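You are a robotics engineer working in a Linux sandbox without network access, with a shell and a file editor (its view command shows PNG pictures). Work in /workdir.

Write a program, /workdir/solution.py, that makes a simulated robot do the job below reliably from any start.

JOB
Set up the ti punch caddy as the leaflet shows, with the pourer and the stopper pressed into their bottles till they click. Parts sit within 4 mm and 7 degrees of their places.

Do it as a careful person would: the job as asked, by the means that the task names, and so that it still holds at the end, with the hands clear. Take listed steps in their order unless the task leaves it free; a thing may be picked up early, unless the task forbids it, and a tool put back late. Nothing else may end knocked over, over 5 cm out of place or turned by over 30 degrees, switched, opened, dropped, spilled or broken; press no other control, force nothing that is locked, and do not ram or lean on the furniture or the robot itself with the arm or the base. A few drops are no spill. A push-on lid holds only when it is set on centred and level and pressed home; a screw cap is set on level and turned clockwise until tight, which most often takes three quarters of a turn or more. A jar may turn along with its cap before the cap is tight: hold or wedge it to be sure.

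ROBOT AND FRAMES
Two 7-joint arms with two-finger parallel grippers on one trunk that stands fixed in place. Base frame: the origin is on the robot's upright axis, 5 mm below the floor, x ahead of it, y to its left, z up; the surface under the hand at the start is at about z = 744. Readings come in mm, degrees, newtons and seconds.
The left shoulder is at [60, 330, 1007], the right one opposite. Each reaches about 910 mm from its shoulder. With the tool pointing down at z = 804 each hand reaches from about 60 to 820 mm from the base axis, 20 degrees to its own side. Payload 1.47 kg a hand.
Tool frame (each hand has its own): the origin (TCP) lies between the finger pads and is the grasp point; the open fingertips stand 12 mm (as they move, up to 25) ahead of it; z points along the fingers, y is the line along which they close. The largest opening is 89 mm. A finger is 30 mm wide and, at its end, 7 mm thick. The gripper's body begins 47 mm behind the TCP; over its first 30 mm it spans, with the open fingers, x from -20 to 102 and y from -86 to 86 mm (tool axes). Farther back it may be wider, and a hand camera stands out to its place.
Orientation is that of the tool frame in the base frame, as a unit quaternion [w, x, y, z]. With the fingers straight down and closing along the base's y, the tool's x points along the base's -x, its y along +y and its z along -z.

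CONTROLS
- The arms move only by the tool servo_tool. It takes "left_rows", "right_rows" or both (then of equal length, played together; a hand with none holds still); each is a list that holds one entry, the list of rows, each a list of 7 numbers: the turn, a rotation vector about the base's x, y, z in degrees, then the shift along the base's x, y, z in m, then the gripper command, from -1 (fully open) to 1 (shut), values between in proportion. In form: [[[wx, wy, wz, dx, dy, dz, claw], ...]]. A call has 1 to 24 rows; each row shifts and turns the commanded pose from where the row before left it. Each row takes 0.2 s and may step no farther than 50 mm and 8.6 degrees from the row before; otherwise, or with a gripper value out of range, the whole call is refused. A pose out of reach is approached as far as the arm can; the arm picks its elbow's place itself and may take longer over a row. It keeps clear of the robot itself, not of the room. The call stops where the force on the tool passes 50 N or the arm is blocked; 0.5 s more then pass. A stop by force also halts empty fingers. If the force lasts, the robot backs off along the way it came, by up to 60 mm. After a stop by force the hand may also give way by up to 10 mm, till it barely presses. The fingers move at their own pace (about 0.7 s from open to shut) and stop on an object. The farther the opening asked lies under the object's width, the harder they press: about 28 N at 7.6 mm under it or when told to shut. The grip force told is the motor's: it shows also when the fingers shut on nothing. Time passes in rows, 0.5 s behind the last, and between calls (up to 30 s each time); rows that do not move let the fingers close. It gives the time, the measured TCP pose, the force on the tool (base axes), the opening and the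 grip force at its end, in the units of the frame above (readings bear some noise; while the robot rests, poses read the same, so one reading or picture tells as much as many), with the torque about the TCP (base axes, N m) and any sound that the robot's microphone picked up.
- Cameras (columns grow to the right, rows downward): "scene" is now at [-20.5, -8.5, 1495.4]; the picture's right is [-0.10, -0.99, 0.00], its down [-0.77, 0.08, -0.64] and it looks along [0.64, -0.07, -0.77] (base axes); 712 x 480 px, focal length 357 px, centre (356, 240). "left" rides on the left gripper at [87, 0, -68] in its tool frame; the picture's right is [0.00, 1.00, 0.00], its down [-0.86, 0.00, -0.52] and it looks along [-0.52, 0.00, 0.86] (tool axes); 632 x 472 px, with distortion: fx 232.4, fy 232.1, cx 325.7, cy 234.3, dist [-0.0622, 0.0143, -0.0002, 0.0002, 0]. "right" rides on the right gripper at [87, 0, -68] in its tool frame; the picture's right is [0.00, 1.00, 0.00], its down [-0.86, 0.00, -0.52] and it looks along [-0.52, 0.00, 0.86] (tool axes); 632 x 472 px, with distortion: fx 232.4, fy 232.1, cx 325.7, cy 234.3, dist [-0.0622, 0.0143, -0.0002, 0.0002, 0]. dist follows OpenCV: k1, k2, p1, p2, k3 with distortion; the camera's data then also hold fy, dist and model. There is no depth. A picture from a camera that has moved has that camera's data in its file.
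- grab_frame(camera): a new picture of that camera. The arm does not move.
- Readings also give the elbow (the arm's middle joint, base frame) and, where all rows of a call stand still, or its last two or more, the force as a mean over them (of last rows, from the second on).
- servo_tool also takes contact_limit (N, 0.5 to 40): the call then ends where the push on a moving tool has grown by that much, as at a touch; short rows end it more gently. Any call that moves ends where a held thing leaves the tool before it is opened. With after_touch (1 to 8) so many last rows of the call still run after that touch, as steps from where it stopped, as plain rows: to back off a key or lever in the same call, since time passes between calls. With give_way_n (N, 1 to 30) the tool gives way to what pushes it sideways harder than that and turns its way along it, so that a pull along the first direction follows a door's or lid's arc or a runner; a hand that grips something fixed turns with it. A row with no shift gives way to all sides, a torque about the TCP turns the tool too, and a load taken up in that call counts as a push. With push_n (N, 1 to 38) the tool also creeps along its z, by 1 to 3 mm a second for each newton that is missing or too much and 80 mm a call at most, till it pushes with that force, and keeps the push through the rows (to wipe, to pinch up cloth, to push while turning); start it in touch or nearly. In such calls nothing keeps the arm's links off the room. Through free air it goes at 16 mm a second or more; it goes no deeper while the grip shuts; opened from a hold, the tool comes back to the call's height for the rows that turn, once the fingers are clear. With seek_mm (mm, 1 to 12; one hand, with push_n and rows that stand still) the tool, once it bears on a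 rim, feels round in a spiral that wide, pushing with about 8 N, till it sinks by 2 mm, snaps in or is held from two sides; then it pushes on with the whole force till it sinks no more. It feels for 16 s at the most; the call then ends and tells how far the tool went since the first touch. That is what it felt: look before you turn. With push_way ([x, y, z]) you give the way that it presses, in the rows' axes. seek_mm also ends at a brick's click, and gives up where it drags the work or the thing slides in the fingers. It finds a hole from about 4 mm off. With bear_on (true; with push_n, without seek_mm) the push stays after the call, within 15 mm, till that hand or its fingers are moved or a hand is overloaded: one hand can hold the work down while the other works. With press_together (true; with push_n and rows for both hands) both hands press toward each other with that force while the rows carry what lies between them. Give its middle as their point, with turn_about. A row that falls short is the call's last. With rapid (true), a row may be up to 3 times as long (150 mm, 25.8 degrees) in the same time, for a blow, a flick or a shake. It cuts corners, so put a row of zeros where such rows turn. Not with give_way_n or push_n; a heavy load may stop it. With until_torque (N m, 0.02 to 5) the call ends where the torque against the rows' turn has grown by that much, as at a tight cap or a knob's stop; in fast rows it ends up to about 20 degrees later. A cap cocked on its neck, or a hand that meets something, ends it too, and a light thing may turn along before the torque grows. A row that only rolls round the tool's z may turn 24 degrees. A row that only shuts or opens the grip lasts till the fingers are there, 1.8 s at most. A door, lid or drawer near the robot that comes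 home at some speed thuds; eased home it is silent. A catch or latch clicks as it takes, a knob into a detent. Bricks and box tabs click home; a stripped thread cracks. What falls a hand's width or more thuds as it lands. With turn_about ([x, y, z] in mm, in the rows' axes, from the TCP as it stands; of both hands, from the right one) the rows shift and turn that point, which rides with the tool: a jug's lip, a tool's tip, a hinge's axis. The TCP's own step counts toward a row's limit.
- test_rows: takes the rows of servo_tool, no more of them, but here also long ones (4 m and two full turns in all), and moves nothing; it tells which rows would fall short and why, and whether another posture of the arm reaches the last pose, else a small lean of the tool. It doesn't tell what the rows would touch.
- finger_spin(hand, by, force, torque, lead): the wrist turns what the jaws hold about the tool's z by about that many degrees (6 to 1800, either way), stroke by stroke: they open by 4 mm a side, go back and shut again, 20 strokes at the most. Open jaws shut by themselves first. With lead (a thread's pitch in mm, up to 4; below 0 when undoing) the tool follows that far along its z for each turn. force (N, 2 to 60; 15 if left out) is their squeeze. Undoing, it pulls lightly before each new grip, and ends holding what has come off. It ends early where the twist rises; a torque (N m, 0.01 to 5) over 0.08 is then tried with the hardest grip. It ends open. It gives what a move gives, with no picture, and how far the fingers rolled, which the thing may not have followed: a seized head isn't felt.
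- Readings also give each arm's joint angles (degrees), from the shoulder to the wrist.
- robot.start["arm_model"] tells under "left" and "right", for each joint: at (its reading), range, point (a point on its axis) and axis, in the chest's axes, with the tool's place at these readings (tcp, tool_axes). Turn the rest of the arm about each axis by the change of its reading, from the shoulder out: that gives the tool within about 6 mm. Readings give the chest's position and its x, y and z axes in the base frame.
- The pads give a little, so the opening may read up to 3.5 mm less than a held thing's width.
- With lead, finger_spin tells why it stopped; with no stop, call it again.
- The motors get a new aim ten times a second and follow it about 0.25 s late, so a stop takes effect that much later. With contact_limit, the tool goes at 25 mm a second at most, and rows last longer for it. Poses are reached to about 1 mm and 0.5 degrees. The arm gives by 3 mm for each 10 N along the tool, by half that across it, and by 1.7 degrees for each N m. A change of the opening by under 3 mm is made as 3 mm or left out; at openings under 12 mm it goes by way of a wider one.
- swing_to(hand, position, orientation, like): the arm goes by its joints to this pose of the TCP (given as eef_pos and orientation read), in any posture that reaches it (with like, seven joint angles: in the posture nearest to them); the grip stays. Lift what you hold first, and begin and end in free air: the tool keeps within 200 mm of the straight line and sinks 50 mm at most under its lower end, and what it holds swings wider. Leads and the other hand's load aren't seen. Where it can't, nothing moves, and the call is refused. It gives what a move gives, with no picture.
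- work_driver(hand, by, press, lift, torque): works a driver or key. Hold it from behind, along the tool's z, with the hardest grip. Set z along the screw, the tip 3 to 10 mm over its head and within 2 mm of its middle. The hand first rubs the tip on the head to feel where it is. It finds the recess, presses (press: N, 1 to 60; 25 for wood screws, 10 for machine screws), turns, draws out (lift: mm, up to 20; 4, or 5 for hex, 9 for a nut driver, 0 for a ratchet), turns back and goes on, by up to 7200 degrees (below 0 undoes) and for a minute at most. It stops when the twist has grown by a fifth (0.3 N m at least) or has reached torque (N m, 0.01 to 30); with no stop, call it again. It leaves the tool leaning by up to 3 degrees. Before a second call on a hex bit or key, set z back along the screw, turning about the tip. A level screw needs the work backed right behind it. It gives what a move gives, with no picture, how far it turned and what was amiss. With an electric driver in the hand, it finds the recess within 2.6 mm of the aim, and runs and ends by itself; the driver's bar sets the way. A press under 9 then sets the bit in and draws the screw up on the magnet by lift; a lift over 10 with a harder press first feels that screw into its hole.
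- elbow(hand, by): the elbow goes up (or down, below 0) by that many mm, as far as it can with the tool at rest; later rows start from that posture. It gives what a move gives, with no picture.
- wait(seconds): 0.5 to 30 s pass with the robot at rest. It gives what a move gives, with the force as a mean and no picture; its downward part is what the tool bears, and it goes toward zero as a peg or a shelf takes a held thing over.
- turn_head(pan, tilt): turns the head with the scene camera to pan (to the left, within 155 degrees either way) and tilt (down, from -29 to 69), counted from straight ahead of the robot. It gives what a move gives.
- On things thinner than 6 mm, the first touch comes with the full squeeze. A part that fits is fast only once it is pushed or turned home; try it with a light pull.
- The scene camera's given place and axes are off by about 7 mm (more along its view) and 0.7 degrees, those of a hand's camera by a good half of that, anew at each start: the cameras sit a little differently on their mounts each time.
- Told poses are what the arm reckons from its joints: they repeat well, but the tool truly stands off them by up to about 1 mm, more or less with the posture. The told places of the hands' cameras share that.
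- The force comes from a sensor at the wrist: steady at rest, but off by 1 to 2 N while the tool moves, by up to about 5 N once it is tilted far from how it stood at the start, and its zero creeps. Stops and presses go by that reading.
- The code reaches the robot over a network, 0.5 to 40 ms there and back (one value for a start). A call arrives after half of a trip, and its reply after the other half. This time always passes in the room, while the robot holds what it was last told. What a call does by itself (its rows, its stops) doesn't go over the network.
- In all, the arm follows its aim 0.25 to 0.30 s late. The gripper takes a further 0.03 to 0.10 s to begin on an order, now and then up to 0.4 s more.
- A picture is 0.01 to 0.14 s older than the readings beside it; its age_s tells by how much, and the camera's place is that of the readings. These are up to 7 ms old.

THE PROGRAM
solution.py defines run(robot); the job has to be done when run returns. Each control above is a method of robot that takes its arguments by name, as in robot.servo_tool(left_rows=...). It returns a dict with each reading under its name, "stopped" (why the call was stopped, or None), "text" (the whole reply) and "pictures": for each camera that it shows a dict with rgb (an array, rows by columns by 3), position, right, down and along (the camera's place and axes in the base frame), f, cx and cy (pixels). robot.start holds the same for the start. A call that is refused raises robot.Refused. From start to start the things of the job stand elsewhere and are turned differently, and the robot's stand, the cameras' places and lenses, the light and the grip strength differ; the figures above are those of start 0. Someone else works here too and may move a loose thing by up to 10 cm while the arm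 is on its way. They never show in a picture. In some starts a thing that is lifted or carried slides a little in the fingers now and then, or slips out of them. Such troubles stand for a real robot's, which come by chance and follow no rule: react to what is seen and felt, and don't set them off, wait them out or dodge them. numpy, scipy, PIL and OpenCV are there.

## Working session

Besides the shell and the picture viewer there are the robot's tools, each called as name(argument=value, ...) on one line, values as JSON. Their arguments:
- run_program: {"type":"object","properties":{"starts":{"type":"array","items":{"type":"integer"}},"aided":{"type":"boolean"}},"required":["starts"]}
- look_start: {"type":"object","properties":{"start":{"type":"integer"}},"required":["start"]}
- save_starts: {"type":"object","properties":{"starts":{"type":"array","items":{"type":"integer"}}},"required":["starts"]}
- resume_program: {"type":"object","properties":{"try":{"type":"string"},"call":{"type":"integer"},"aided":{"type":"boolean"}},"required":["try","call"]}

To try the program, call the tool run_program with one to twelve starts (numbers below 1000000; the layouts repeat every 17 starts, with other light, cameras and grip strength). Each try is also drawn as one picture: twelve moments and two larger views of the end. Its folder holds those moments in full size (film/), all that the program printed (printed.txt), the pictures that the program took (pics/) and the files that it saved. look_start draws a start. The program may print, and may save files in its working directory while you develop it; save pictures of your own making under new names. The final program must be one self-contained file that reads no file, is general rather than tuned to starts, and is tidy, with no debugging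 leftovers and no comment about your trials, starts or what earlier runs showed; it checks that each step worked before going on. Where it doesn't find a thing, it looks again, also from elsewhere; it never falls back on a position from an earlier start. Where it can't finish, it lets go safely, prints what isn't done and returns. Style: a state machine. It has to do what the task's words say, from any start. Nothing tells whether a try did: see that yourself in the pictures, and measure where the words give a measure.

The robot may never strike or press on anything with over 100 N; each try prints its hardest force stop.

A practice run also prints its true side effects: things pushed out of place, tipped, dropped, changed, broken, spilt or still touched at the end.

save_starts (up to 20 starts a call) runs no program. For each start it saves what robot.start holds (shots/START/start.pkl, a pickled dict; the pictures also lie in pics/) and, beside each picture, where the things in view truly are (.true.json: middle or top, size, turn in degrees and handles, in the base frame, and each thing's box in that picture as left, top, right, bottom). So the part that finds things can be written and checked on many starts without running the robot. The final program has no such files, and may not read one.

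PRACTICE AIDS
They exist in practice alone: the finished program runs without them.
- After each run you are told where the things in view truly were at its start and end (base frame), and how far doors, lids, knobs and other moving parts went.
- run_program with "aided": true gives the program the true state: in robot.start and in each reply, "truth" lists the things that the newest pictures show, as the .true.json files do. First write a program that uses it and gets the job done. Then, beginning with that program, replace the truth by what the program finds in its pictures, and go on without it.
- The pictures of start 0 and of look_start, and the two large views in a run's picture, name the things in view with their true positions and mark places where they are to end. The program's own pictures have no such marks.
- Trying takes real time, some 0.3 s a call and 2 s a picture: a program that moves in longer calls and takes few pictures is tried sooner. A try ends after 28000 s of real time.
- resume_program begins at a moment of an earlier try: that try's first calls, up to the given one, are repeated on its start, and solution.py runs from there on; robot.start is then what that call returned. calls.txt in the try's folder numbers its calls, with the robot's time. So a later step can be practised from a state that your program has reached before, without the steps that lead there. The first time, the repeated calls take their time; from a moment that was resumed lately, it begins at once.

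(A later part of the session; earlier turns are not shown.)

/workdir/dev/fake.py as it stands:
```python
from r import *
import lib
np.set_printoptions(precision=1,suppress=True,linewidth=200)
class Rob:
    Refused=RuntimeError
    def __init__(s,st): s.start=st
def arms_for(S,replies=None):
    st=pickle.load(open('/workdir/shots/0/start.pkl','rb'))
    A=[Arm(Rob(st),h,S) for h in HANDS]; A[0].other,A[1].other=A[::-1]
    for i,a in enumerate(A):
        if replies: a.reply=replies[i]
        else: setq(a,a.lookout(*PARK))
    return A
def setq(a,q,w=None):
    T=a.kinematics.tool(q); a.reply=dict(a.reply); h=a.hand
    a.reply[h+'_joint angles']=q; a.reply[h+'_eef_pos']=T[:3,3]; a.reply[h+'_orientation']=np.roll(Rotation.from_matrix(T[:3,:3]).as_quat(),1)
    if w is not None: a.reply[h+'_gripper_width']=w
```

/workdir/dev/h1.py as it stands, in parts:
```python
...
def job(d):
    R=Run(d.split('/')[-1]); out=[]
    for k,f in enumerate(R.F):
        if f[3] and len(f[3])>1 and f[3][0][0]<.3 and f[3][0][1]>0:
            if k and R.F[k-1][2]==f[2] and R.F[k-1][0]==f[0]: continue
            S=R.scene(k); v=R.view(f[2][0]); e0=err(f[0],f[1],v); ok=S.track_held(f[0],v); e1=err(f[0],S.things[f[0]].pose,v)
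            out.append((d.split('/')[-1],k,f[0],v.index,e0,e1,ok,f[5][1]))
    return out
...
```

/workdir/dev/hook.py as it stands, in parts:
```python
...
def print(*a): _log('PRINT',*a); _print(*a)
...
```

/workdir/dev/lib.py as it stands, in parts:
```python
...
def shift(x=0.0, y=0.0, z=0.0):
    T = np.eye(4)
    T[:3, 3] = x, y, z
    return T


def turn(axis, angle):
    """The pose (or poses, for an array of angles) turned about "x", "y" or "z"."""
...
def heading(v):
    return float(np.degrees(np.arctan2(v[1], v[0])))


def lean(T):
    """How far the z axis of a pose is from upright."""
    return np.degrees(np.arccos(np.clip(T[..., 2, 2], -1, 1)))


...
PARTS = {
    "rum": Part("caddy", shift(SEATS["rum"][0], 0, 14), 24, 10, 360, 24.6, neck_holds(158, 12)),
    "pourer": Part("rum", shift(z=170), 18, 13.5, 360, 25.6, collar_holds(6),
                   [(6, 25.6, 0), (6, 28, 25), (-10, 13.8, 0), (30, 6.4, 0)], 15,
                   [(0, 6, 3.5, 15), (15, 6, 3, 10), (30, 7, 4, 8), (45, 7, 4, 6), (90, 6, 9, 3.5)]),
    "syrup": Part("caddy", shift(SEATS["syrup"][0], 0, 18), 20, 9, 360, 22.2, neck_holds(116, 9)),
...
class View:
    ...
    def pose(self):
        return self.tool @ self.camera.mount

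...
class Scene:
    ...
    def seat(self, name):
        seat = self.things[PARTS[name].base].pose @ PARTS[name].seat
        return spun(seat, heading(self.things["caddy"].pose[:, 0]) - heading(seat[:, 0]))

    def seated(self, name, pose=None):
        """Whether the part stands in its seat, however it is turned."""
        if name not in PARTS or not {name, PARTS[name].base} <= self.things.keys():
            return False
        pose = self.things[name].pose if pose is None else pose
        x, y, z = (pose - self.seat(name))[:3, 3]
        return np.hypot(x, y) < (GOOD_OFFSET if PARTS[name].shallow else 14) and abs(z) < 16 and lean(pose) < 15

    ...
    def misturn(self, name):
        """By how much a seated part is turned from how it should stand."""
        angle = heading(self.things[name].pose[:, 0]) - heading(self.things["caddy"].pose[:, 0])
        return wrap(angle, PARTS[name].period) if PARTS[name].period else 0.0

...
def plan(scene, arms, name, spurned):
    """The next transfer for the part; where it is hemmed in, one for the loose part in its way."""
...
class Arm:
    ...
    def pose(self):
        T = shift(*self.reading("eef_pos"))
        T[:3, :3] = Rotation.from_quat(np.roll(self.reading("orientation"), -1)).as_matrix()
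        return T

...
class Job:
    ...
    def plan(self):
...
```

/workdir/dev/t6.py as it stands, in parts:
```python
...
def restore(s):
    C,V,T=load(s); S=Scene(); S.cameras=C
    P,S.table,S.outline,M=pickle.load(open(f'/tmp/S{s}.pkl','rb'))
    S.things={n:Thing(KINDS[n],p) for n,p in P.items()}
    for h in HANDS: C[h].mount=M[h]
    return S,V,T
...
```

```bash
cd /workdir/dev && cat t6.py data.py && cat > p3.py <<'EOF'
from t6 import *
from fake import arms_for, setq
def desc(T): return f'{heading(T[:3,2]+1e-3*T[:3,0]):.0f}/{(180-lean(T))*np.sign(T[2,0]+1e-3):.0f}'
def f(s):
    S,V,T=restore(s); arms=arms_for(S); out=[]
    for n in('rum','syrup'):
        if n in T: S.things[n].pose=shift(*S.things[n].pose[:3,3])@turn('z',T[n]['yaw'])
    for n in PARTS:
        o=n[:4]+':'
        for k in range(4):
            t0=time.time(); t=plan(S,arms,n,())
            if t is None: o+=' NONE'; S.things[n].pose=S.seat(n); break
            if t.name!=n: o+=' MOVE '+t.name; S.things[t.name].pose=t.target; continue
            o+=f' {t.arm.hand[0].upper()}{t.cost:.0f}{"" if t.width==PARTS[n].width else "w"+str(t.width)} {desc(S.things[n].pose@t.grasp)}>{desc(t.target@t.grasp)}'+(f' {time.time()-t0:.0f}s' if time.time()-t0>10 else '')
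            S.things[n].pose=t.target
            if S.seated(n) and abs(S.misturn(n))<2: break
            o+='(seat)' if S.seated(n) else '(table)'
        out.append(o)
    print(s,' | '.join(out),flush=True)
if __name__=='__main__':
    from multiprocessing import Pool
    Pool(2).map(f,[int(a) for a in sys.argv[1:]] or range(17),1)
EOF
time python3 p3.py; time python3 h1.py 024 025 | tail -30
```

```text
from data import *
def restore(s):
    C,V,T=load(s); S=Scene(); S.cameras=C
    P,S.table,S.outline,M=pickle.load(open(f'/tmp/S{s}.pkl','rb'))
    S.things={n:Thing(KINDS[n],p) for n,p in P.items()}
    for h in HANDS: C[h].mount=M[h]
    return S,V,T
def overlay(S,v):
    im=v.image.copy()
    for n,t in S.things.items():
        e=(t.kind.look or t.kind.shape).edges(apply(inv(t.pose),v.pose[:3,3])); W=apply(t.pose,e[:,:3])
        for u in v.project(W[v.sees(W,v.cover(S.others(n)))]).round().astype(int): im[u[1],u[0]]=(0,255,255)
    return im
if __name__=='__main__':
    S,V,T=restore(int(sys.argv[1])); sheet([overlay(S,v) for v in V],3)
from lib import *
import pickle,glob,time,sys
np.set_printoptions(precision=2,suppress=True,linewidth=190)
NAMES={'rum':'small rum bottle','syrup':'small syrup bottle','pourer':'rum pourer','stopper':'syrup stopper','lime':'serving lime','glass':'small punch glass','stick':'forked swizzle stick','caddy':'punch caddy','block':'drying block','leaflet':'leaflet'}
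STARTS=list(range(17))+[33]
def load(s):
    L,T=pickle.load(open(glob.glob(f'/workdir/runs/01[12]_start{s}/log.pkl')[0],'rb'))
    C={h:Camera() for h in HANDS}
    return C,[View(p,C[h],r[h+'_eef_pos'],r[h+'_gripper_width']) for h,r,p in L],{k:T[n] for k,n in NAMES.items() if n in T}
def sheet(ims,cols,fn='/tmp/a.png'):
    ims=list(ims)
    while len(ims)%cols: ims.append(0*ims[0])
    cv2.imwrite(fn,np.clip(np.vstack([np.hstack(ims[i:i+cols]) for i in range(0,len(ims),cols)]),0,255).astype(np.uint8)[...,::-1])
def crop(v,uv,size=200,sc=None,dots=True):
    c=(uv.min(0)+uv.max(0))/2; sc=sc or min(5,size/(np.ptp(uv,axis=0).max()+16))
    im=cv2.warpAffine(v.image,np.array([[sc,0,size/2-c[0]*sc],[0,sc,size/2-c[1]*sc]]),(size,size),flags=cv2.INTER_CUBIC)
    if dots:
        for u in np.clip((uv-c)*sc+size/2,0,size-1).round().astype(int): im[u[1],u[0]]=(0,255,255)
    return im
1 rum: L0 15/15>-5/15 | pour: L1 139/0>-48/90 | syru: L5 -0/45>-84/45(seat) L1 -15/30>-60/30 | stop: L0 58/0>-35/90 | lime: L0 150/-15>-92/-15 | glas: L0 0/0>17/0 | stic: L2 -12/3>-44/90
0 rum: L1 30/-15>-136/-15 | pour: R7w13.8 83/0>120/0(table) L3 -60/45>115/-45(seat) L0 0/15>15/15 | syru: R4 -90/45>73/45(seat) L0 135/-15>165/-15 | stop: R5 33/15>60/15(table) L0 -120/-15>-7/75 | lime: L1 -120/-15>131/-15 | glas: L0 -30/0>-18/0 | stic: R0 -103/-12>62/75
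2 rum: L0 45/15>-33/15 | pour: L4 30/0>75/-90(seat) L0 -15/15>15/15 | syru: L1 -0/45>-4/45 | stop: R6w12 -91/-15>165/-15(table) L0 -15/0>28/90 | lime: L1 -90/-15>85/-15 | glas: L0 15/0>-16/0 | stic: L0 141/-12>-35/75
4 rum: L0 90/-15>-104/-15 | pour: L8 -69/45>71/-45(seat) L0 -30/15>30/15 | syru: R1 15/45>24/45 | stop: R2 54/0>-6/90 | lime: L1 90/-15>66/-15 | glas: L0 -0/15>-24/15 | stic: L0 87/-12>-9/75
3 rum: L0 -60/0>52/0 | pour: R10w6.4 -48/-15>-135/-15(table) R4 45/0>88/-90(seat) L0 -30/15>0/15 | syru: R0 30/15>35/15 | stop: L3 -105/0>11/90 | lime: R1 15/30>77/30 | glas: R0 45/15>28/15 | stic: L1 11/-12>-22/75
5 rum: L4 15/45>-84/45(seat) L0 -0/15>-30/15 | pour: R5 10/0>42/90(seat) L0 -45/15>30/15 | syru: R1 -60/30>51/30 | stop: R1 147/-15>40/75 | lime: R0 30/30>73/30 | glas: L0 -0/15>-30/15 | stic: R1 -23/-12>49/75
6 rum: L0 -15/15>-48/15 | pour: R3 -34/0>107/-90(seat) R0 30/15>45/15 | syru: R0 15/0>54/0 | stop: R0 -38/0>15/90 | lime: R0 -135/-15>123/-15 | glas: L0 -0/15>-36/15 | stic: R1 -70/3>54/90
7 rum: L0 15/0>-43/0 | pour: R12w13.8 2/15>-0/15(table) R5 -0/0>52/90(seat) L0 -15/0>60/0 | syru: R1 90/30>28/30 | stop: L1 -4/0>-10/90 | lime: R1 15/30>65/30 | glas: L0 -0/15>-34/15 | stic: R1 -55/-12>-13/75
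8 rum: L1 45/30>-77/30 | pour: R4 3/0>-34/90(seat) L0 -15/30>-30/30 | syru: L1 45/15>-47/15 | stop: R0 -20/0>9/90 | lime: L1 -45/30>-93/30 | glas: L0 -0/0>-13/0 | stic: L1 -112/-12>27/75
9 rum: L1 -30/30>29/30 | pour: L8 14/0>10/90(seat) L1 -75/45>30/45 | syru: R0 60/15>27/15 | stop: L1 78/-15>-22/75 | lime: R1 0/30>71/30 | glas: L0 -15/45>-41/45 | stic: R0 100/3>-25/90
11 rum: R0 90/15>-19/15 | pour: L1 -1/0>-61/-90 | syru: R6 -75/30>-20/30(seat) L1 -105/30>-15/30 | stop: R0 -11/0>-3/90 | lime: L1 165/-15>-81/-15 | glas: L0 -60/0>-7/0 | stic: R1 -87/-27>15/60
10 rum: L1 -180/-15>59/-15 | pour: R6 -83/30>100/-60(seat) L0 -15/15>15/15 | syru: R4 -60/30>92/30(seat) R0 30/15>60/15 | stop: R6w29 -5/30>15/30(table) R0 105/0>23/90 | lime: R1 -180/-15>65/-15 | glas: R0 45/15>21/15 | stic: L5 -63/0>15/0(table) L1 -165/-27>-10/60
12 rum: L0 45/0>-55/0 | pour: L4 180/-30>101/60(seat) L0 150/-15>-180/-15 | syru: R5 60/45>21/45(seat) L0 165/-15>90/-15 | stop: L1 67/-15>-6/75 | lime: R0 15/30>90/30 | glas: L0 -165/-15>-142/-15 | stic: L0 -153/-12>-9/75
13 rum: L0 120/-15>-84/-15 | pour: L4 20/0>73/-90(seat) L0 -15/15>30/15 | syru: L0 30/0>-68/0 | stop: R3 63/0>-15/0(table) L0 -15/0>-19/90 | lime: L0 -180/-15>77/-15 | glas: L0 -30/0>-18/0 | stic: L1 29/-12>-22/75
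15 rum: R0 15/15>39/15 | pour: R3 18/0>79/-90(seat) R0 15/15>30/15 | syru: R1 -90/0>96/0 | stop: R1 -25/-15>17/75 | lime: R0 -165/-15>98/-15 | glas: L0 -15/45>-42/45 | stic: R0 132/-12>26/75
14 rum: R4 -30/30>80/30(seat) L0 -45/15>-0/15 | pour: L5 -45/0>56/90(seat) L0 -45/15>15/15 | syru: R0 -45/15>44/15 | stop: R6w26.5 -29/0>60/0(table) L0 -75/0>-6/90 | lime: R0 165/-15>93/-15 | glas: R0 45/0>20/0 | stic: R0 153/-12>48/75
16 rum: L0 -45/0>19/0 | pour: L9w6.4 36/-30>-45/-30(table) L4 -45/0>99/-90(seat) L0 180/-15>-135/-15 | syru: L0 30/0>-53/0 | stop: NONE | lime: L1 0/30>124/30 | glas: R1 0/45>74/45 | stic: R1 -25/12>76/-75
rum 0 
pourer 0 
syrup 0 
stopper 0 
lime 0 
glass 0 
stick 0 
real	1m16.456s
user	2m18.862s
sys	0m0.200s

real	0m0.330s
user	0m0.496s
sys	0m0.020s
```

```bash
cd /workdir/dev && sed -i 's/f\[3\]\[0\]\[0\]<.3/f[3][0][0]<=.3/' h1.py && time python3 h1.py 024 025 | tail -30
```

```text
024_start0 66 pourer v19 [ 0.3 -0.9 -0.2  0.1  3. ] [ 0.3 -0.8 -0.3  0.1  3. ] True 0.55
024_start0 154 lime v53 [-0.3  0.4  0.7  0.3  0. ] [-0.5  1.3 -2.8  0.3  0. ] True 0.84
024_start0 181 stick v73 [ 0.3 -0.5  2.9 86.6 87. ] [ 0.4 -0.5  2.8 86.6 87. ] True 0.44
024_start0 218 stick v74 [-1.4 -5.7  1.9  0.1  4. ] [-1.4 -5.7  1.9  0.1  4. ] False 0.24
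024_start0 268 stick v87 [ 0.4 -0.4  2.7 86.7 87. ] [ 0.6 -0.6  2.9 86.7 87. ] True 0.47
024_start1 115 lime v56 [-1.1 -0.4  0.2  0.1  1. ] [ 0.4 -4.3 -3.4 10.2  1. ] True 0.79
024_start1 125 stick v64 [-1.5  1.2  4.3  0.2  0. ] [-1.8  1.1  4.1  0.2  0. ] True 0.81
024_start2 36 pourer v15 [ 0.   3.  -0.7  0.2  0. ] [ 0.1  2.7 -0.5  0.2  0. ] True 0.72
024_start2 120 lime v71 [1.4 1.6 3.7 0.1 2. ] [0.6 2.9 3.4 0.1 2. ] True 0.95
024_start2 129 stick v78 [ 1.6  0.3  3.3 86.7 84. ] [ 1.1  0.7  4.1 86.6 84. ] True 0.74
024_start2 134 stick v79 [-2.9  4.   0.9  0.2  2. ] [-3.4  4.3  0.6  0.2  2. ] True 0.78
024_start3 62 syrup v33 [ 0.7 -0.1 14.   0.2  1. ] [ 1.3 -0.2  0.8  0.3  1. ] True 0.25
025_start11 36 pourer v14 [-1.8 -0.3 -2.8 90.  90. ] [-1.7 -0.4 -2.9 90.1 90. ] True 0.92
025_start11 117 lime v41 [ -3.2 -14.4  -1.7   0.3   9. ] [ -3.2 -14.4  -1.7   0.3   9. ] False 0.7
025_start11 132 stick v48 [-0.  -3.6 -0.6 86.6 87. ] [ 0.4 -3.6 -0.2 86.6 87. ] True 0.94
025_start14 141 lime v47 [ 0.1  0.1 -1.   0.1  0. ] [-2.7  0.6 -3.1  5.7  0. ] True 0.89
025_start14 147 glass v52 [-0.8 -0.4 -2.8  0.1  0. ] [-1.  -0.7 -2.6  0.1  0. ] True 0.94
025_start7 137 stick v63 [-1.   2.2  2.6 86.7 87. ] [-0.7  2.   3.1 86.5 87. ] True 0.92
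025_start7 138 stick v64 [ 8.3 -2.4  1.4  0.3 14. ] [-1.1  0.4  0.9 13.2 14. ] True 0.45
rum 25 [0.4 0.8 0.6 0.5 0.6 0.5]
pourer 33 [0.5 0.5 0.5 0.5 0.6 0.5]
syrup 24 [0.5 0.9 0.8 0.4 0.6 0.8]
stopper 24 [0.5 0.5 0.5 0.6 0.5 0.6]
lime 18 [0.6 0.5 0.8 0.7 0.7 1.1]
glass 18 [0.9 0.7 0.9 1.  0.9 0.8]
stick 21 [1.  0.8 1.5 0.8 0.7 1.4]
real	0m10.486s
user	0m18.380s
sys	0m0.300s
```

run_program(starts=[7,10,11,12,5], aided=true)

```text
start 7: the program ran to its end; ended at 1184 s after 954 calls; force stops 0; side effects: none; picture: runs/027_start7/film.png
truly, at the start (base frame, mm): punch caddy middle [724.0, 57.0, 749.0], turned -85.0 degrees; small rum bottle middle [735.0, 280.0, 815.0], turned -27.0 degrees; small syrup bottle middle [620.0, -136.0, 793.0], turned -23.0 degrees; serving lime middle [742.0, -210.0, 743.0], turned 7.0 degrees; small punch glass middle [552.0, 323.0, 766.0], turned 144.0 degrees; forked swizzle stick middle [458.0, -76.0, 739.0], turned 125.0 degrees; rum pourer middle [603.0, -89.0, 743.0], turned 91.0 degrees; syrup stopper middle [581.0, 242.0, 742.0], turned 178.0 degrees; drying block middle [604.0, 32.0, 745.0], turned -95.0 degrees
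truly, at the end (base frame, mm): punch caddy middle [724.0, 57.0, 749.0], turned -85.0 degrees; small rum bottle middle [712.0, 178.0, 829.0], turned -84.0 degrees; small syrup bottle middle [719.0, 104.0, 811.0], turned -85.0 degrees; serving lime middle [725.0, 37.0, 776.0], turned 144.0 degrees; small punch glass middle [732.0, -32.0, 790.0], turned 112.0 degrees; forked swizzle stick middle [739.0, -86.0, 835.0], turned -16.0 degrees; rum pourer middle [712.0, 179.0, 936.0], turned -85.0 degrees; syrup stopper middle [719.0, 104.0, 873.0], turned 169.0 degrees
grasp: the fingers missed the lime
grasp: the fingers missed the lime
grasp: the fingers missed the lime
grasp: the fingers missed the lime
grasp: the fingers missed the lime
lift: the lime does not come free
grasp: the fingers missed the lime
grasp: the fingers missed the lime
grasp: the fingers missed the lime
The caddy is set up.
time 1184 calls 954 pics 182 cpu 107

start 10: the program ran to its end; ended at 609 s after 467 calls; force stops 0; side effects: none; picture: runs/027_start10/film.png
truly, at the start (base frame, mm): punch caddy middle [722.0, -49.0, 765.0], turned -83.0 degrees; small rum bottle middle [505.0, -107.0, 831.0], turned 39.0 degrees; small syrup bottle middle [791.0, -260.0, 809.0], turned 96.0 degrees; serving lime middle [687.0, -303.0, 759.0], turned -116.0 degrees; small punch glass middle [577.0, 240.0, 782.0], turned -117.0 degrees; forked swizzle stick middle [614.0, 81.0, 754.0], turned -147.0 degrees; rum pourer middle [596.0, -163.0, 758.0], turned -171.0 degrees; syrup stopper middle [829.0, -83.0, 758.0], turned -96.0 degrees; drying block middle [618.0, -63.0, 761.0], turned -83.0 degrees
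truly, at the end (base frame, mm): punch caddy middle [722.0, -49.0, 765.0], turned -83.0 degrees; small rum bottle middle [707.0, 71.0, 845.0], turned -80.0 degrees; small syrup bottle middle [716.0, -2.0, 827.0], turned -81.0 degrees; serving lime middle [724.0, -71.0, 792.0], turned 140.0 degrees; small punch glass middle [733.0, -137.0, 806.0], turned -141.0 degrees; forked swizzle stick middle [739.0, -191.0, 851.0], turned -82.0 degrees; rum pourer middle [707.0, 72.0, 952.0], turned -83.0 degrees; syrup stopper middle [716.0, -2.0, 889.0], turned -165.0 degrees
grasp: the fingers missed the lime
The caddy is set up.
time 609 calls 467 pics 83 cpu 58

start 11: the program ran to its end; ended at 1309 s after 1002 calls; force stops 0; side effects: none; picture: runs/027_start11/film.png
truly, at the start (base frame, mm): punch caddy middle [717.0, 96.0, 752.0], turned 87.0 degrees; small rum bottle middle [483.0, 169.0, 818.0], turned -164.0 degrees; small syrup bottle middle [753.0, -214.0, 796.0], turned -58.0 degrees; serving lime middle [396.0, -238.0, 745.0], turned -105.0 degrees; small punch glass middle [605.0, 34.0, 768.0], turned -120.0 degrees; forked swizzle stick middle [625.0, -215.0, 742.0], turned 93.0 degrees; rum pourer middle [495.0, 253.0, 746.0], turned -92.0 degrees; syrup stopper middle [676.0, -189.0, 745.0], turned 168.0 degrees; drying block middle [527.0, -4.0, 748.0], turned -89.0 degrees
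truly, at the end (base frame, mm): punch caddy middle [717.0, 96.0, 752.0], turned 87.0 degrees; small rum bottle middle [710.0, -26.0, 832.0], turned 87.0 degrees; small syrup bottle middle [714.0, 47.0, 814.0], turned 88.0 degrees; serving lime middle [446.0, -152.0, 745.0], turned -101.0 degrees; small punch glass middle [605.0, 34.0, 768.0], turned -120.0 degrees; forked swizzle stick middle [625.0, -215.0, 742.0], turned 93.0 degrees; rum pourer middle [710.0, -26.0, 939.0], turned 87.0 degrees; syrup stopper middle [714.0, 47.0, 876.0], turned 178.0 degrees
grasp: the fingers missed the lime
grasp: the fingers missed the lime
grasp: the fingers missed the lime
grasp: the fingers missed the lime
grasp: the fingers missed the lime
grasp: the fingers missed the lime
grasp: the fingers missed the lime
grasp: the fingers missed the lime
grasp: the fingers missed the lime
grasp: the fingers missed the lime
grasp: the fingers missed the lime
grasp: the fingers missed the lime
grasp: the fingers missed the lime
grasp: the fingers missed the lime
grasp: the fingers missed the lime
grasp: the fingers missed the lime
Not done: the pourer is not set; the lime is not set; the glass is not set; the stick is not set.
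time 1309 calls 1002 pics 224 cpu 151

start 12: the program ran to its end; ended at 1065 s after 838 calls; force stops 0; side effects: none; picture: runs/027_start12/film.png
truly, at the start (base frame, mm): punch caddy middle [654.0, 172.0, 760.0], turned -81.0 degrees; small rum bottle middle [684.0, 397.0, 826.0], turned 19.0 degrees; small syrup bottle middle [812.0, 42.0, 804.0], turned 33.0 degrees; serving lime middle [742.0, -93.0, 754.0], turned -59.0 degrees; small punch glass middle [361.0, 397.0, 777.0], turned -12.0 degrees; forked swizzle stick middle [468.0, 273.0, 750.0], turned 27.0 degrees; rum pourer middle [499.0, -17.0, 754.0], turned 88.0 degrees; syrup stopper middle [777.0, 266.0, 753.0], turned 68.0 degrees; drying block middle [523.0, 96.0, 756.0], turned -67.0 degrees
truly, at the end (base frame, mm): punch caddy middle [654.0, 172.0, 760.0], turned -81.0 degrees; small rum bottle middle [635.0, 292.0, 840.0], turned -82.0 degrees; small syrup bottle middle [646.0, 219.0, 822.0], turned -80.0 degrees; serving lime middle [657.0, 152.0, 787.0], turned 64.0 degrees; small punch glass middle [668.0, 84.0, 801.0], turned -104.0 degrees; forked swizzle stick middle [680.0, 27.0, 846.0], turned -9.0 degrees; rum pourer middle [635.0, 293.0, 947.0], turned -82.0 degrees; syrup stopper middle [646.0, 219.0, 884.0], turned 172.0 degrees
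grasp: the fingers missed the lime
lift: the lime has left the grip
grasp: the fingers missed the lime
grasp: the fingers missed the lime
grasp: the fingers missed the lime
grasp: the fingers missed the lime
grasp: the fingers missed the lime
grasp: the fingers missed the lime
grasp: the fingers missed the lime
The caddy is set up.
time 1065 calls 838 pics 169 cpu 103

start 5: the program ran to its end; ended at 1004 s after 779 calls; force stops 0; side effects: none; picture: runs/027_start5/film.png
truly, at the start (base frame, mm): punch caddy middle [742.0, 46.0, 765.0], turned -95.0 degrees; small rum bottle middle [848.0, 77.0, 831.0], turned 34.0 degrees; small syrup bottle middle [715.0, -193.0, 808.0], turned 154.0 degrees; serving lime middle [557.0, 80.0, 758.0], turned 144.0 degrees; small punch glass middle [746.0, 319.0, 781.0], turned 96.0 degrees; forked swizzle stick middle [557.0, -125.0, 754.0], turned 158.0 degrees; rum pourer middle [592.0, -262.0, 758.0], turned 100.0 degrees; syrup stopper middle [581.0, -167.0, 758.0], turned 148.0 degrees; drying block middle [632.0, 21.0, 761.0], turned -94.0 degrees
truly, at the end (base frame, mm): punch caddy middle [742.0, 46.0, 765.0], turned -95.0 degrees; small rum bottle middle [751.0, 168.0, 845.0], turned -94.0 degrees; small syrup bottle middle [745.0, 94.0, 826.0], turned -94.0 degrees; serving lime middle [739.0, 26.0, 791.0], turned 1.0 degrees; small punch glass middle [734.0, -43.0, 805.0], turned 75.0 degrees; forked swizzle stick middle [729.0, -98.0, 850.0], turned 47.0 degrees; rum pourer middle [751.0, 169.0, 951.0], turned -96.0 degrees; syrup stopper middle [745.0, 94.0, 888.0], turned -144.0 degrees
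reach: the pourer is no longer there
reach: the pourer is no longer there
reach: the pourer is no longer there
grasp: the fingers missed the lime
grasp: the fingers missed the lime
The caddy is set up.
time 1004 calls 779 pics 134 cpu 75
```

```bash
cd /workdir && ./T 11 "missed the lime" 9 0 2; echo; ./T 7 "lime does not come free" 9 0; echo; ./T 12 "lime has left" 7 0; echo; ./T 5 "pourer is no longer" 12 0 1
```

```text
[268 363s] swing l 1.0 p [451.6 -159.9 813.1] f [0.2 0.8 -0.1] w 67.3 g 0 
[270 364s] fit 93 lime [43] d [-0.1 0.5 0.1 0. 0. 0. ] met 0.90 ev 0.98 E [-1.1 -0.6 -0.7] yaw -6 tilt 0/0
[270 364s] GRASP lime
[271 365s] servo l [ -3.6 4.2 -19.1] p [448.5 -154.9 794.4] f [0.4 0.4 -0.2] w 67.3 g 0 
[272 367s] servo l [ -6.4 6.4 -33.8] c4 p [441.8 -149.1 760.2] f [0.2 0.5 0.0] w 67.3 g 0 
[273 369s] servo l [0. 0. 0.] p [441.9 -149.1 760.4] f [0.3 0.7 0.2] w 47.7 g 1 
[274 370s] servo l [0. 0. 0.] p [441.9 -149.1 760.4] f [0.3 0.6 -0.1] w 67.3 g 0 
[275 371s] servo l [ 3.1 -2.4 14.7] p [444.8 -151.5 774.8] f [0.1 0.8 -0.2] w 67.3 g 0 
[276 372s] servo l [ 7.5 -6.8 38.6] p [452.0 -158.2 814.0] f [0.3 0.3 -0.5] w 67.3 g 0 
[276 372s] PRINT grasp: the fingers missed the lime
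--
[319 422s] fit 115 glass [55] d [-3.6 -4.8 -0. -0. 0. -0. ] met 0.81 ev 0.31 E [-2.4 -5.3 -1.3] yaw -84 tilt 0/0
[319 422s] fit 116 lime [55] d [-1.6 -0.3 0. 0. 0. 0. ] met 0.86 ev 0.93 E [ 0.1 -0.9 -0.7] yaw -6 tilt 0/0
[319 422s] GRASP lime
[320 423s] servo l [ -4.1 4.6 -19.7] p [447.0 -156.9 793.7] f [0.3 0.4 -0.5] w 67.0 g 0 
[321 426s] servo l [ -4.5 7.8 -33.8] c4 p [441.7 -148.5 759.3] f [0.2 0.4 0.0] w 67.0 g 0 
[322 427s] servo l [0. 0. 0.] p [442.2 -148.0 759.4] f [0.4 0.5 0.1] w 50.0 g 0 the held thing left the tool
[323 428s] servo l [0. 0. 0.] p [442.5 -148.0 759.3] f [0.3 0.5 0.0] w 67.0 g 0 
[324 429s] servo l [ 2.2 -3.4 14.4] p [444.4 -151.5 774.0] f [0.1 0.5 -0.2] w 67.0 g 0 
[325 431s] servo l [ 5.1 -9.1 38.8] p [449.9 -160.3 812.0] f [0.4 0.5 -0.6] w 67.0 g 0 
[325 431s] PRINT grasp: the fingers missed the lime

[524 652s] swing r 1.0 p [648.9 -265.8 883.0] f [0.6 -0.6 -0.6] w 66.8 g 0 
[525 653s] swing r 1.0 p [724.5 -227.7 807.4] f [0.3 -0.5 -0.8] w 66.8 g 0 
[527 654s] fit 200 lime [100] d [-1.9 -0.6 -0.1 0. -0. 0. ] met 1.00 ev 1.00 E [0.7 0.8 0.3] yaw -6 tilt 0/0
[527 654s] GRASP lime
[528 655s] servo r [ 4.9 6.2 -17. ] p [729.3 -221.6 789.9] f [0.3 -0.4 -0.6] w 66.8 g 0 
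[529 658s] servo r [ 12.4 12.4 -30.3] c4 p [742.6 -209.5 760.0] f [0.5 -0.2 -0.7] w 66.8 g 0 
[530 659s] servo r [0. 0. 0.] p [742.4 -209.3 759.7] f [0.5 -0.4 -0.7] w 46.4 g 21 
[530 659s] LIFT lime
[531 660s] servo r [ 0.6 -0.2 26.6] p [741.9 -209.1 767.7] f [0.5 -0.4 -1.2] w 46.4 g 21 the held thing left the tool
[531 660s] PRINT lift: the lime does not come free

[310 393s] fit 103 lime [51] d [-1.2 -0.4 -0. 0. -0. 0. ] met 1.00 ev 1.00 E [ 0.1 -0.1 -0.3] yaw 59 tilt 0/0
[310 393s] GRASP lime
[311 394s] servo r [ 7.2 4.8 -17.1] p [725.2 -101.9 800.8] f [-0.7 3.3 1.0] w 66.8 g 0 
[312 396s] servo r [ 15.2 8.8 -30.3] c4 p [740.7 -93.2 770.1] f [-0.8 3.0 1.3] w 66.8 g 0 
[313 398s] servo r [0. 0. 0.] p [740.7 -93.2 770.3] f [-0.9 2.9 1.3] w 48.8 g 2 the held thing left the tool
[313 398s] LIFT lime
[314 399s] servo r [ 0. 0. 27.] p [740.8 -93.1 797.4] f [-0.9 3.0 0.8] w 48.8 g 2 
[314 399s] PRINT lift: the lime has left the grip

[120 165s] fit 74 pourer [20 21 22] d [-0. 0. 0.7 0. 0. 1.2] met 0.76 ev 0.51 E [-0.3 1.1 -0. ] yaw 77 tilt 0/0
[120 165s] fit 75 pourer [20 21 22] d [0. 0. 0.5 0. 0. 4.9] met 0.71 ev 0.52 E [ 0.2 1.1 -0.2] yaw 48 tilt 0/0
[120 165s] fit 76 pourer [20 21 22] d [-0.1 0. 0.5 0.1 0.1 0.9] met 0.71 ev 0.49 E [-0.6 1. -0.2] yaw 88 tilt 0/0
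[120 165s] PLAN pourer
[120 165s] plan pourer left cost 0.1 w 25.6 -14/15 > -26/15 [750.8 169.1 931.3] [751.2 169.3 929.4]
[120 165s] REACH pourer
[121 167s] servo l [0. 0. 0.] p [703.5 214.1 912.3] f [0.3 0.2 -0.1] w 40.3 g 0 
[122 167s] test every row is in reach
[123 169s] servo l [ -0.1 0.9 100.2] p [703.5 213.9 1011.6] f [0.1 0.3 0.2] w 40.3 g 0 
[124 171s] swing l 2.0 p [727.9 183.3 1012.6] f [0.1 0.1 0.2] w 40.3 g 0 
[125 172s] swing l 1.0 p [736.5 172.2 1012.7] f [0.1 0.3 0.4] w 40.3 g 0 
[127 173s] fit 77 pourer [23] d [-0. 0.1 -0.4 0. 0. 0. ] met 0.40 ev 0.22 E [-0.4 1.2 -0.4] yaw 77 tilt 0/0
[127 173s] PRINT reach: the pourer is no longer there
```

```bash
cd /workdir && for d in runs/027_* runs/025_* runs/024_*; do echo $d; grep -A9 "GRASP lime" $d/log.txt | grep -E "servo . \[0\. 0\. 0\.\]|LIFT" -A1 | grep -v "^--" | grep -E "w (4|5|3)" | sed -e 's/.*servo . \[\(.*\)\] .*p \[.*, \(.*\)\] f.* w /\1 z\2 w/' -e 's/  */ /g' -e 's/0\. 0\. 0\. //' -e 's/the held thing left the tool/LEFT/' | tr '\n' '|' | cut -c1-520; echo; grep -m1 "plan lime" $d/log.txt | cut -c1-110; done
```

```text
runs/027_start10
z773.1 w47.2 g 1 |z773.1 w48.8 g 3 stopped in row 2 (right hand): LEFT; the commanded pose is now the measured one|-0. 0. 27. z800.0 w48.8 g 3 |

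[279 361s]   plan lime right cost 0.5 w 51 -180/-15 > 88/-15 [ 687.5 -302.3  745.2] [725.1 -67.9 778.3]
runs/027_start11
z760.4 w47.7 g 1 |z759.4 w50.0 g 0 stopped in row 2 (left hand): LEFT; the commanded pose is now the measured one|z760.5 w48.1 g 0 |z759.9 w48.1 g 0 |z759.4 w49.6 g 0 stopped in row 2 (left hand): LEFT; the commanded pose is now the measured one|z760.2 w48.1 g 0 |z759.6 w48.1 g 0 |z760.3 w48.5 g 1 |z758.8 w48.1 g 0 |z760.2 w48.1 g 0 |z761.1 w48.1 g 0 |z759.6 w48.1 g 0 |z759.8 w48.1 g 0 |z760.8 w48.1 g 0 |z760.8 w48.5 g 1 |z761.2 w48.1 g 0 |

[259 348s]   plan lime left cost 0.5 w 51 -60/30 > -51/30 [ 396.9 -238.7  732.3] [717.5 114.4 765.4]
runs/027_start12
z770.3 w47.6 g 0 |z770.3 w48.8 g 2 stopped in row 2 (right hand): LEFT; the commanded pose is now the measured one| 0. 0. 27. z797.4 w48.8 g 2 |z771.0 w47.2 g 0 |z771.0 w48.8 g 2 stopped in row 2 (right hand): LEFT; the commanded pose is now the measured one|z770.4 w48.0 g 0 |z768.6 w48.0 g 0 |z769.5 w48.4 g 1 stopped in row 2 (right hand): LEFT; the commanded pose is now the measured one|z768.7 w48.0 g 0 |z767.9 w48.0 g 0 |z768.3 w48.8 g 3 stopped in row 2 (right hand): LEFT; the commanded pose is now the measured

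[251 320s]   plan lime right cost 0.7 w 51 15/30 > 69/30 [743.2 -93.  741.7] [657.8 152.8 774.6]
runs/027_start5
z773.8 w47.9 g 2 |z773.9 w47.9 g 0 |z773.0 w49.0 g 2 stopped in row 2 (right hand): LEFT; the commanded pose is now the measured one| 0. 0. 27. z800.5 w49.0 g 2 |

[474 612s]   plan lime right cost 1.2 w 51 45/45 > 65/45 [557.   81.3 745.2] [739.5  29.  778.4]
runs/027_start7
z760.2 w48.0 g 1 |z759.8 w48.0 g 1 |z760.0 w48.4 g 1 |z760.4 w48.0 g 0 |z759.8 w48.0 g 0 |z759.7 w46.4 g 21 | 0.6 -0.2 26.6 z767.7 w46.4 g 21 stopped in row 2 (right hand): LEFT; the commanded pose is now the measured one|z760.5 w48.4 g 1 |z760.1 w48.0 g 0 |z760.0 w48.0 g 0 |z760.1 w48.4 g 2 stopped in row 2 (right hand): LEFT; the commanded pose is now the measured one| 0. 0. 27. z786.6 w48.4 g 3 |

[247 321s]   plan lime right cost 1.2 w 51 90/-30 > 65/-30 [ 743.8 -208.1  731.3] [725.9  38.7 764.2]
runs/025_start10

runs/025_start11
z760.1 w46.2 |-0.9 -0.4 14.8 z774.4 w46.2 |

[246 326s]   plan lime left cost 0.5 w 51 165/-15 > -102/-15 [ 396.  -238.8  731.4] [717.3 114.5 764.6]
runs/025_start12

runs/025_start14
z770.1 w44.2 |-0.3 0.5 13.7 z783.5 w44.2 |

[280 345s]   plan lime right cost 0.5 w 51 165/-15 > 93/-15 [ 650.4 -430.1  742.6] [707.  -58.2 775.4]
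runs/025_start15
z764.2 w43.7 | 0.4 -0.8 14.4 z778.5 w43.7 |

[236 288s]   plan lime right cost 0.5 w 51 -180/-30 > 88/-30 [ 468.  -167.7  735.1] [ 703.  -212.5  767.9]
runs/025_start16

runs/025_start7
z759.4 w44.8 |-0.1 -0.4 14.2 z773.4 w44.8 |

[304 486s]   plan lime right cost 1.2 w 51 -90/-15 > 62/-15 [ 743.7 -208.1  731.3] [726.   38.7 764.2]
runs/024_start0
z772.7 w43.5 | 0. -0. 14.2 z786.6 w43.5 |

[321 412s]   plan lime left cost 0.7 w 51 -120/-15 > 107/-15 [ 459.9 -285.   744.5] [637.6 238.5 777.8]
runs/024_start1
z767.1 w45.2 | 0.4 0.5 13.4 z779.9 w45.2 |

[289 368s]   plan lime left cost 0.3 w 51 150/-15 > -92/-15 [552.6 130.4 739.4] [744.2 410.3 772.7]
runs/024_start2
z758.3 w44.4 |-0.1 -0.4 13.7 z772.1 w44.4 |

[378 461s]   plan lime left cost 0.7 w 51 -30/30 > 61/30 [675.8 -83.6 729.9] [749.6 216.  763.2]
runs/024_start3
z769.9 w45.3 |-0. -1.3 13.6 z783.2 w45.3 |

[366 458s]   plan lime right cost 0.5 w 51 15/30 > 77/30 [ 617.5 -255.2  741.5] [676.5  38.2 774.6]
runs/024_start6
z770.0 w46.4 | 0.2 0.9 14.4 z784.4 w46.4 |

[228 298s]   plan lime right cost 0.4 w 51 -135/-15 > 126/-15 [ 719.7 -317.2  741.6] [637.1 -10.8 774.6]
runs/024_start7
```

```bash
cd /workdir && ./L 5 "PLAN pourer" 400 | grep -vE "servo|swing|test" | sed -n '1,75p' | cut -c1-140 | awk '!/fit/ || NR<14 || NR>48' ; ./L 5 "PLAN pourer" 1000 | grep -E "plan|PRINT|INSPECT|SURVEY|ADJUST|PRESS" | head -24
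```

```text
[75 107s] PLAN pourer
[75 107s] plan pourer right cost 4.5 w 25.6 10/0 > 42/90 [ 570.4 -264.3 758. ] [751.4 168.1 929.3]
[75 107s] REACH pourer
[81 116s] fit 38 pourer [16] d [-0.2 -0.3 0.1 0. 0. 1. ] met 0.53 ev 0.75 E [-0.4 1. -0.9] yaw 1 tilt 90/90
[81 116s] fit 39 pourer [16] d [-0.7 0.2 -0. 0. 0. -0.4] met 0.56 ev 0.64 E [-1. 1.9 -1. ] yaw 3 tilt 90/90
[81 116s] fit 40 pourer [16] d [-0.5 -0.8 0. -0. -0. 1.3] met 0.60 ev 0.77 E [-0.6 -0.2 -0.9] yaw -1 tilt 90/90
[81 116s] fit 41 pourer [16] d [-0.1 -0.5 0.1 0. -0. -0.5] met 0.70 ev 0.64 E [-0.5 1.5 -0.8] yaw 180 tilt 90/90
[81 116s] fit 42 pourer [16] d [-0.2 -0.2 0.1 0. -0. -3.4] met 0.69 ev 0.64 E [-0.6 1.5 -0.8] yaw 180 tilt 90/90
[81 116s] fit 43 pourer [16] d [-0. -0.7 0.1 0. -0. 2.6] met 0.71 ev 0.63 E [-0.4 1.6 -0.7] yaw 180 tilt 90/90
[81 116s] search pourer [ 562. -266. 758.] 0.95
[81 116s] fit 44 pourer [16] d [ 2.5 0.3 0. 0. -0. -1.8] met 0.41 ev 0.89 E [-6. -0.8 -0.9] yaw -1 tilt 90/90
[81 116s] PLAN pourer
[81 116s] plan pourer right cost 0.5 w 25.6 10/0 > 53/90 [ 570.3 -264.7 758.2] [751.4 168.1 929.3]
[81 116s] REACH pourer
[84 118s] search pourer [ 561.8 -265.2 758. ] 0.95
[84 118s] GRASP pourer
[87 123s] LIFT pourer
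[90 126s] CARRY pourer
[97 136s] INSERT pourer
[101 142s] RELEASE pourer
[104 145s] INSPECT pourer
[120 165s] fit 72 pourer [20 21 22] d [-0. 0. 0.5 0.1 0. 3.3] met 0.74 ev 0.53 E [-0.2 1.1 -0.2] yaw 69 tilt 0/0
[120 165s] fit 73 pourer [20 21 22] d [-0. -0. 0.6 0.1 0. 6.7] met 0.71 ev 0.52 E [-0.1 1.1 -0.1] yaw 62 tilt 0/0
[120 165s] fit 74 pourer [20 21 22] d [-0. 0. 0.7 0. 0. 1.2] met 0.76 ev 0.51 E [-0.3 1.1 -0. ] yaw 77 tilt 0/0
[120 165s] fit 75 pourer [20 21 22] d [0. 0. 0.5 0. 0. 4.9] met 0.71 ev 0.52 E [ 0.2 1.1 -0.2] yaw 48 tilt 0/0
[120 165s] fit 76 pourer [20 21 22] d [-0.1 0. 0.5 0.1 0.1 0.9] met 0.71 ev 0.49 E [-0.6 1. -0.2] yaw 88 tilt 0/0
[120 165s] PLAN pourer
[120 165s] plan pourer left cost 0.1 w 25.6 -14/15 > -26/15 [750.8 169.1 931.3] [751.2 169.3 929.4]
[120 165s] REACH pourer
[127 173s] fit 77 pourer [23] d [-0. 0.1 -0.4 0. 0. 0. ] met 0.40 ev 0.22 E [-0.4 1.2 -0.4] yaw 77 tilt 0/0
[127 173s] PRINT reach: the pourer is no longer there
[127 173s] RECOVER pourer
[127 173s] SURVEY pourer
[153 199s] fit 78 caddy [29 30 31] d [-0.4 1.2 -0.1 -0. 0. 0. ] met 0.93 ev 0.74 E [ 0.3 1.4 -0.7] yaw 0 tilt 0/0
[153 199s] fit 79 leaflet [29 30 31] d [-0.3 0.1 0.5 0. 0. 0. ] met 0.99 ev 0.95 
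[153 199s] fit 80 block [29 30 31] d [ 0.1 0.2 0. 0. -0. -0. ] met 1.00 ev 0.99 
[153 199s] fit 81 rum [29 30 31] d [-0.2 -1.2 -0.5 0. 0.1 0. ] met 0.96 ev 0.56 E [-0.3 1.4 -1.3] yaw 0 tilt 0/0
[153 199s] fit 82 syrup [29 30 31] d [ 0.2 -0.2 -0.3 -0. -0. 0. ] met 0.83 ev 0.63 E [ 0.6 1.4 -0.5] yaw 0 tilt 0/0
[153 199s] fit 83 lime [29 30 31] d [ 0.2 0.2 -0.2 0. -0. -0. ] met 1.00 ev 1.00 E [ 0.1 1.4 -0.9] yaw 72 tilt 0/0
[153 199s] fit 84 stopper [29 30 31] d [-0. 0.1 -0.2 0. 0. -1.1] met 0.81 ev 0.87 E [-0.4 1.4 -1. ] yaw -1 tilt 90/90
[153 199s] fit 85 stopper [29 30 31] d [ 0.2 0.3 -0.2 -0. -0. -4. ] met 0.82 ev 0.87 E [-0.4 1.3 -1. ] yaw 179 tilt 90/90
[153 199s] fit 86 stopper [29 30 31] d [-0.2 -0.2 -0.2 0. 0. 1.8] met 0.81 ev 0.87 E [-0.3 1.4 -1. ] yaw -1 tilt 90/90
[153 199s] fit 87 pourer [29 30 31] d [-0.1 0.4 -0.3 0. 0.1 -0. ] met 0.70 ev 0.36 E [-0.6 1.3 -1. ] yaw 77 tilt 0/0
[153 199s] fit 88 stick [29 30 31] d [ 0.1 -0. -0.3 0. 0. 0.1] met 0.87 ev 0.94 E [0.6 1.2 1. ] yaw -0 tilt 87/87
[153 199s] fit 89 stick [29 30 31] d [-1.6 -4.4 -0.3 0. 0. -2.9] met 0.87 ev 0.94 E [0.6 1.3 1. ] yaw -0 tilt 87/87
[153 199s] fit 90 stick [29 30 31] d [ 2. 4.3 -0.3 0. 0. 3. ] met 0.87 ev 0.94 E [0.6 1.2 1. ] yaw -0 tilt 87/87
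[153 199s] fit 91 stick [29 30 31] d [0.7 2.3 0.1 0. 0. 1.6] met 0.84 ev 0.93 E [0.3 1.3 0.2] yaw 86 tilt 87/87
[153 199s] fit 92 stick [29 30 31] d [-1.1 -2.1 0.1 0. 0. -1.4] met 0.84 ev 0.93 E [0.3 1.3 0.2] yaw 86 tilt 87/87
[75 107s] plan pourer right cost 4.5 w 25.6 10/0 > 42/90 [ 570.4 -264.3 758. ] [751.4 168.1 929.3]
[81 116s] plan pourer right cost 0.5 w 25.6 10/0 > 53/90 [ 570.3 -264.7 758.2] [751.4 168.1 929.3]
[104 145s] INSPECT pourer
[120 165s] plan pourer left cost 0.1 w 25.6 -14/15 > -26/15 [750.8 169.1 931.3] [751.2 169.3 929.4]
[127 173s] PRINT reach: the pourer is no longer there
[127 173s] SURVEY pourer
[153 199s] INSPECT pourer
[169 224s] plan pourer left cost 0.1 w 25.6 15/15 > 7/15 [750.9 168. 930.3] [750.9 169.1 928.7]
[175 234s] PRINT reach: the pourer is no longer there
[175 234s] SURVEY pourer
[200 258s] INSPECT pourer
[216 282s] plan pourer left cost 0.1 w 25.6 -1/15 > -5/15 [750.8 167.9 930.6] [750.9 169.1 928.6]
[225 295s] ADJUST pourer
[229 300s] INSPECT pourer
[246 321s] plan pourer left cost 0.1 w 25.6 -14/15 > 1/15 [751.3 168.5 930.2] [750.9 169.1 928.6]
[251 328s] PRINT reach: the pourer is no longer there
[251 328s] SURVEY pourer
[276 352s] INSPECT pourer
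[288 376s] plan pourer left cost 0.1 w 25.6 -29/15 > -2/15 [750.8 169.2 931.2] [750.8 168.9 928.6]
[296 387s] ADJUST pourer
[300 393s] INSPECT pourer
[317 413s] plan pourer left cost 0.1 w 25.6 -14/15 > 3/15 [751.1 167.7 930.2] [750.8 168.9 928.6]
[325 424s] ADJUST pourer
[329 429s] INSPECT pourer
```

```bash
cd /workdir && ./L 5 "INSPECT pourer" 600 | grep -E "fit [0-9]* pourer|INSPECT|PRESS" | sed -e 's/d \[.*\] met/met/' -e 's/E \[.*\] yaw/yaw/' -e 's/ tilt.*//' -e 's/^\[[0-9]* [0-9]*s\] //' -e 's/fit //' -e 's/ pourer//' | head -56 | tr '\n' '|'; cd dev; python3 r.py 027_start5:40,41,44,74,77
```

```text
INSPECT|71 [20 21 22] met 0.72 ev 0.55 yaw 65|72 [20 21 22] met 0.74 ev 0.53 yaw 69|73 [20 21 22] met 0.71 ev 0.52 yaw 62|74 [20 21 22] met 0.76 ev 0.51 yaw 77|75 [20 21 22] met 0.71 ev 0.52 yaw 48|76 [20 21 22] met 0.71 ev 0.49 yaw 88|77 [23] met 0.40 ev 0.22 yaw 77|87 [29 30 31] met 0.70 ev 0.36 yaw 77|INSPECT|95 [32 33 34] met 0.76 ev 0.35 yaw 77|96 [32 33 34] met 0.78 ev 0.27 yaw 74|97 [32 33 34] met 0.76 ev 0.24 yaw 63|98 [32 33 34] met 0.78 ev 0.25 yaw 74|99 [32 33 34] met 0.76 ev 0.25 yaw 61|100 [32 33 34] met 0.70 ev 0.30 yaw 96|101 [35] met 0.47 ev 0.09 yaw 74|111 [41 42 43] met 0.69 ev 0.39 yaw 74|INSPECT|119 [44 45 46] met 0.79 ev 0.32 yaw 74|120 [44 45 46] met 0.78 ev 0.27 yaw 72|121 [44 45 46] met 0.76 ev 0.22 yaw 56|122 [44 45 46] met 0.78 ev 0.28 yaw 72|123 [44 45 46] met 0.75 ev 0.20 yaw 51|124 [44 45 46] met 0.71 ev 0.30 yaw 92|125 [47] met 0.53 ev 0.09 yaw 72|INSPECT|126 [48 49 50] met 0.67 ev 0.33 yaw 72|127 [48 49 50] met 0.65 ev 0.27 yaw 72|128 [48 49 50] met 0.71 ev 0.28 yaw 57|129 [48 49 50] met 0.67 ev 0.29 yaw 80|130 [48 49 50] met 0.70 ev 0.23 yaw 46|131 [48 49 50] met 0.63 ev 0.27 yaw 92|132 [51] met 0.44 ev 0.12 yaw 57|142 [57 58 59] met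 0.74 ev 0.39 yaw 57|INSPECT|150 [60 61 62] met 0.76 ev 0.37 yaw 57|151 [60 61 62] met 0.83 ev 0.25 yaw 43|152 [60 61 62] met 0.83 ev 0.23 yaw 42|153 [60 61 62] met 0.83 ev 0.28 yaw 45|154 [60 61 62] met 0.81 ev 0.33 yaw 31|155 [60 61 62] met 0.72 ev 0.42 yaw 82|156 [63] met 0.55 ev 0.08 yaw 45|INSPECT|157 [64 65 66] met 0.66 ev 0.33 yaw 44|158 [64 65 66] met 0.66 ev 0.28 yaw 45|159 [64 65 66] met 0.71 ev 0.28 yaw 27|160 [64 65 66] met 0.65 ev 0.30 yaw 53|161 [64 65 66] met 0.71 ev 0.32 yaw 21|162 [64 65 66] met 0.59 ev 0.29 yaw 61|163 [67] met 0.54 ev 0.18 yaw 27|INSPECT|164 [68 69 70] met 0.69 ev 0.35 yaw 28|165 [68 69 70] met 0.70 ev 0.31 yaw 30|166 [68 69 70] met 0.74 ev 0.36 yaw 14|167 [68 69 70] met 0.71 ev 0.32 yaw 37|
```

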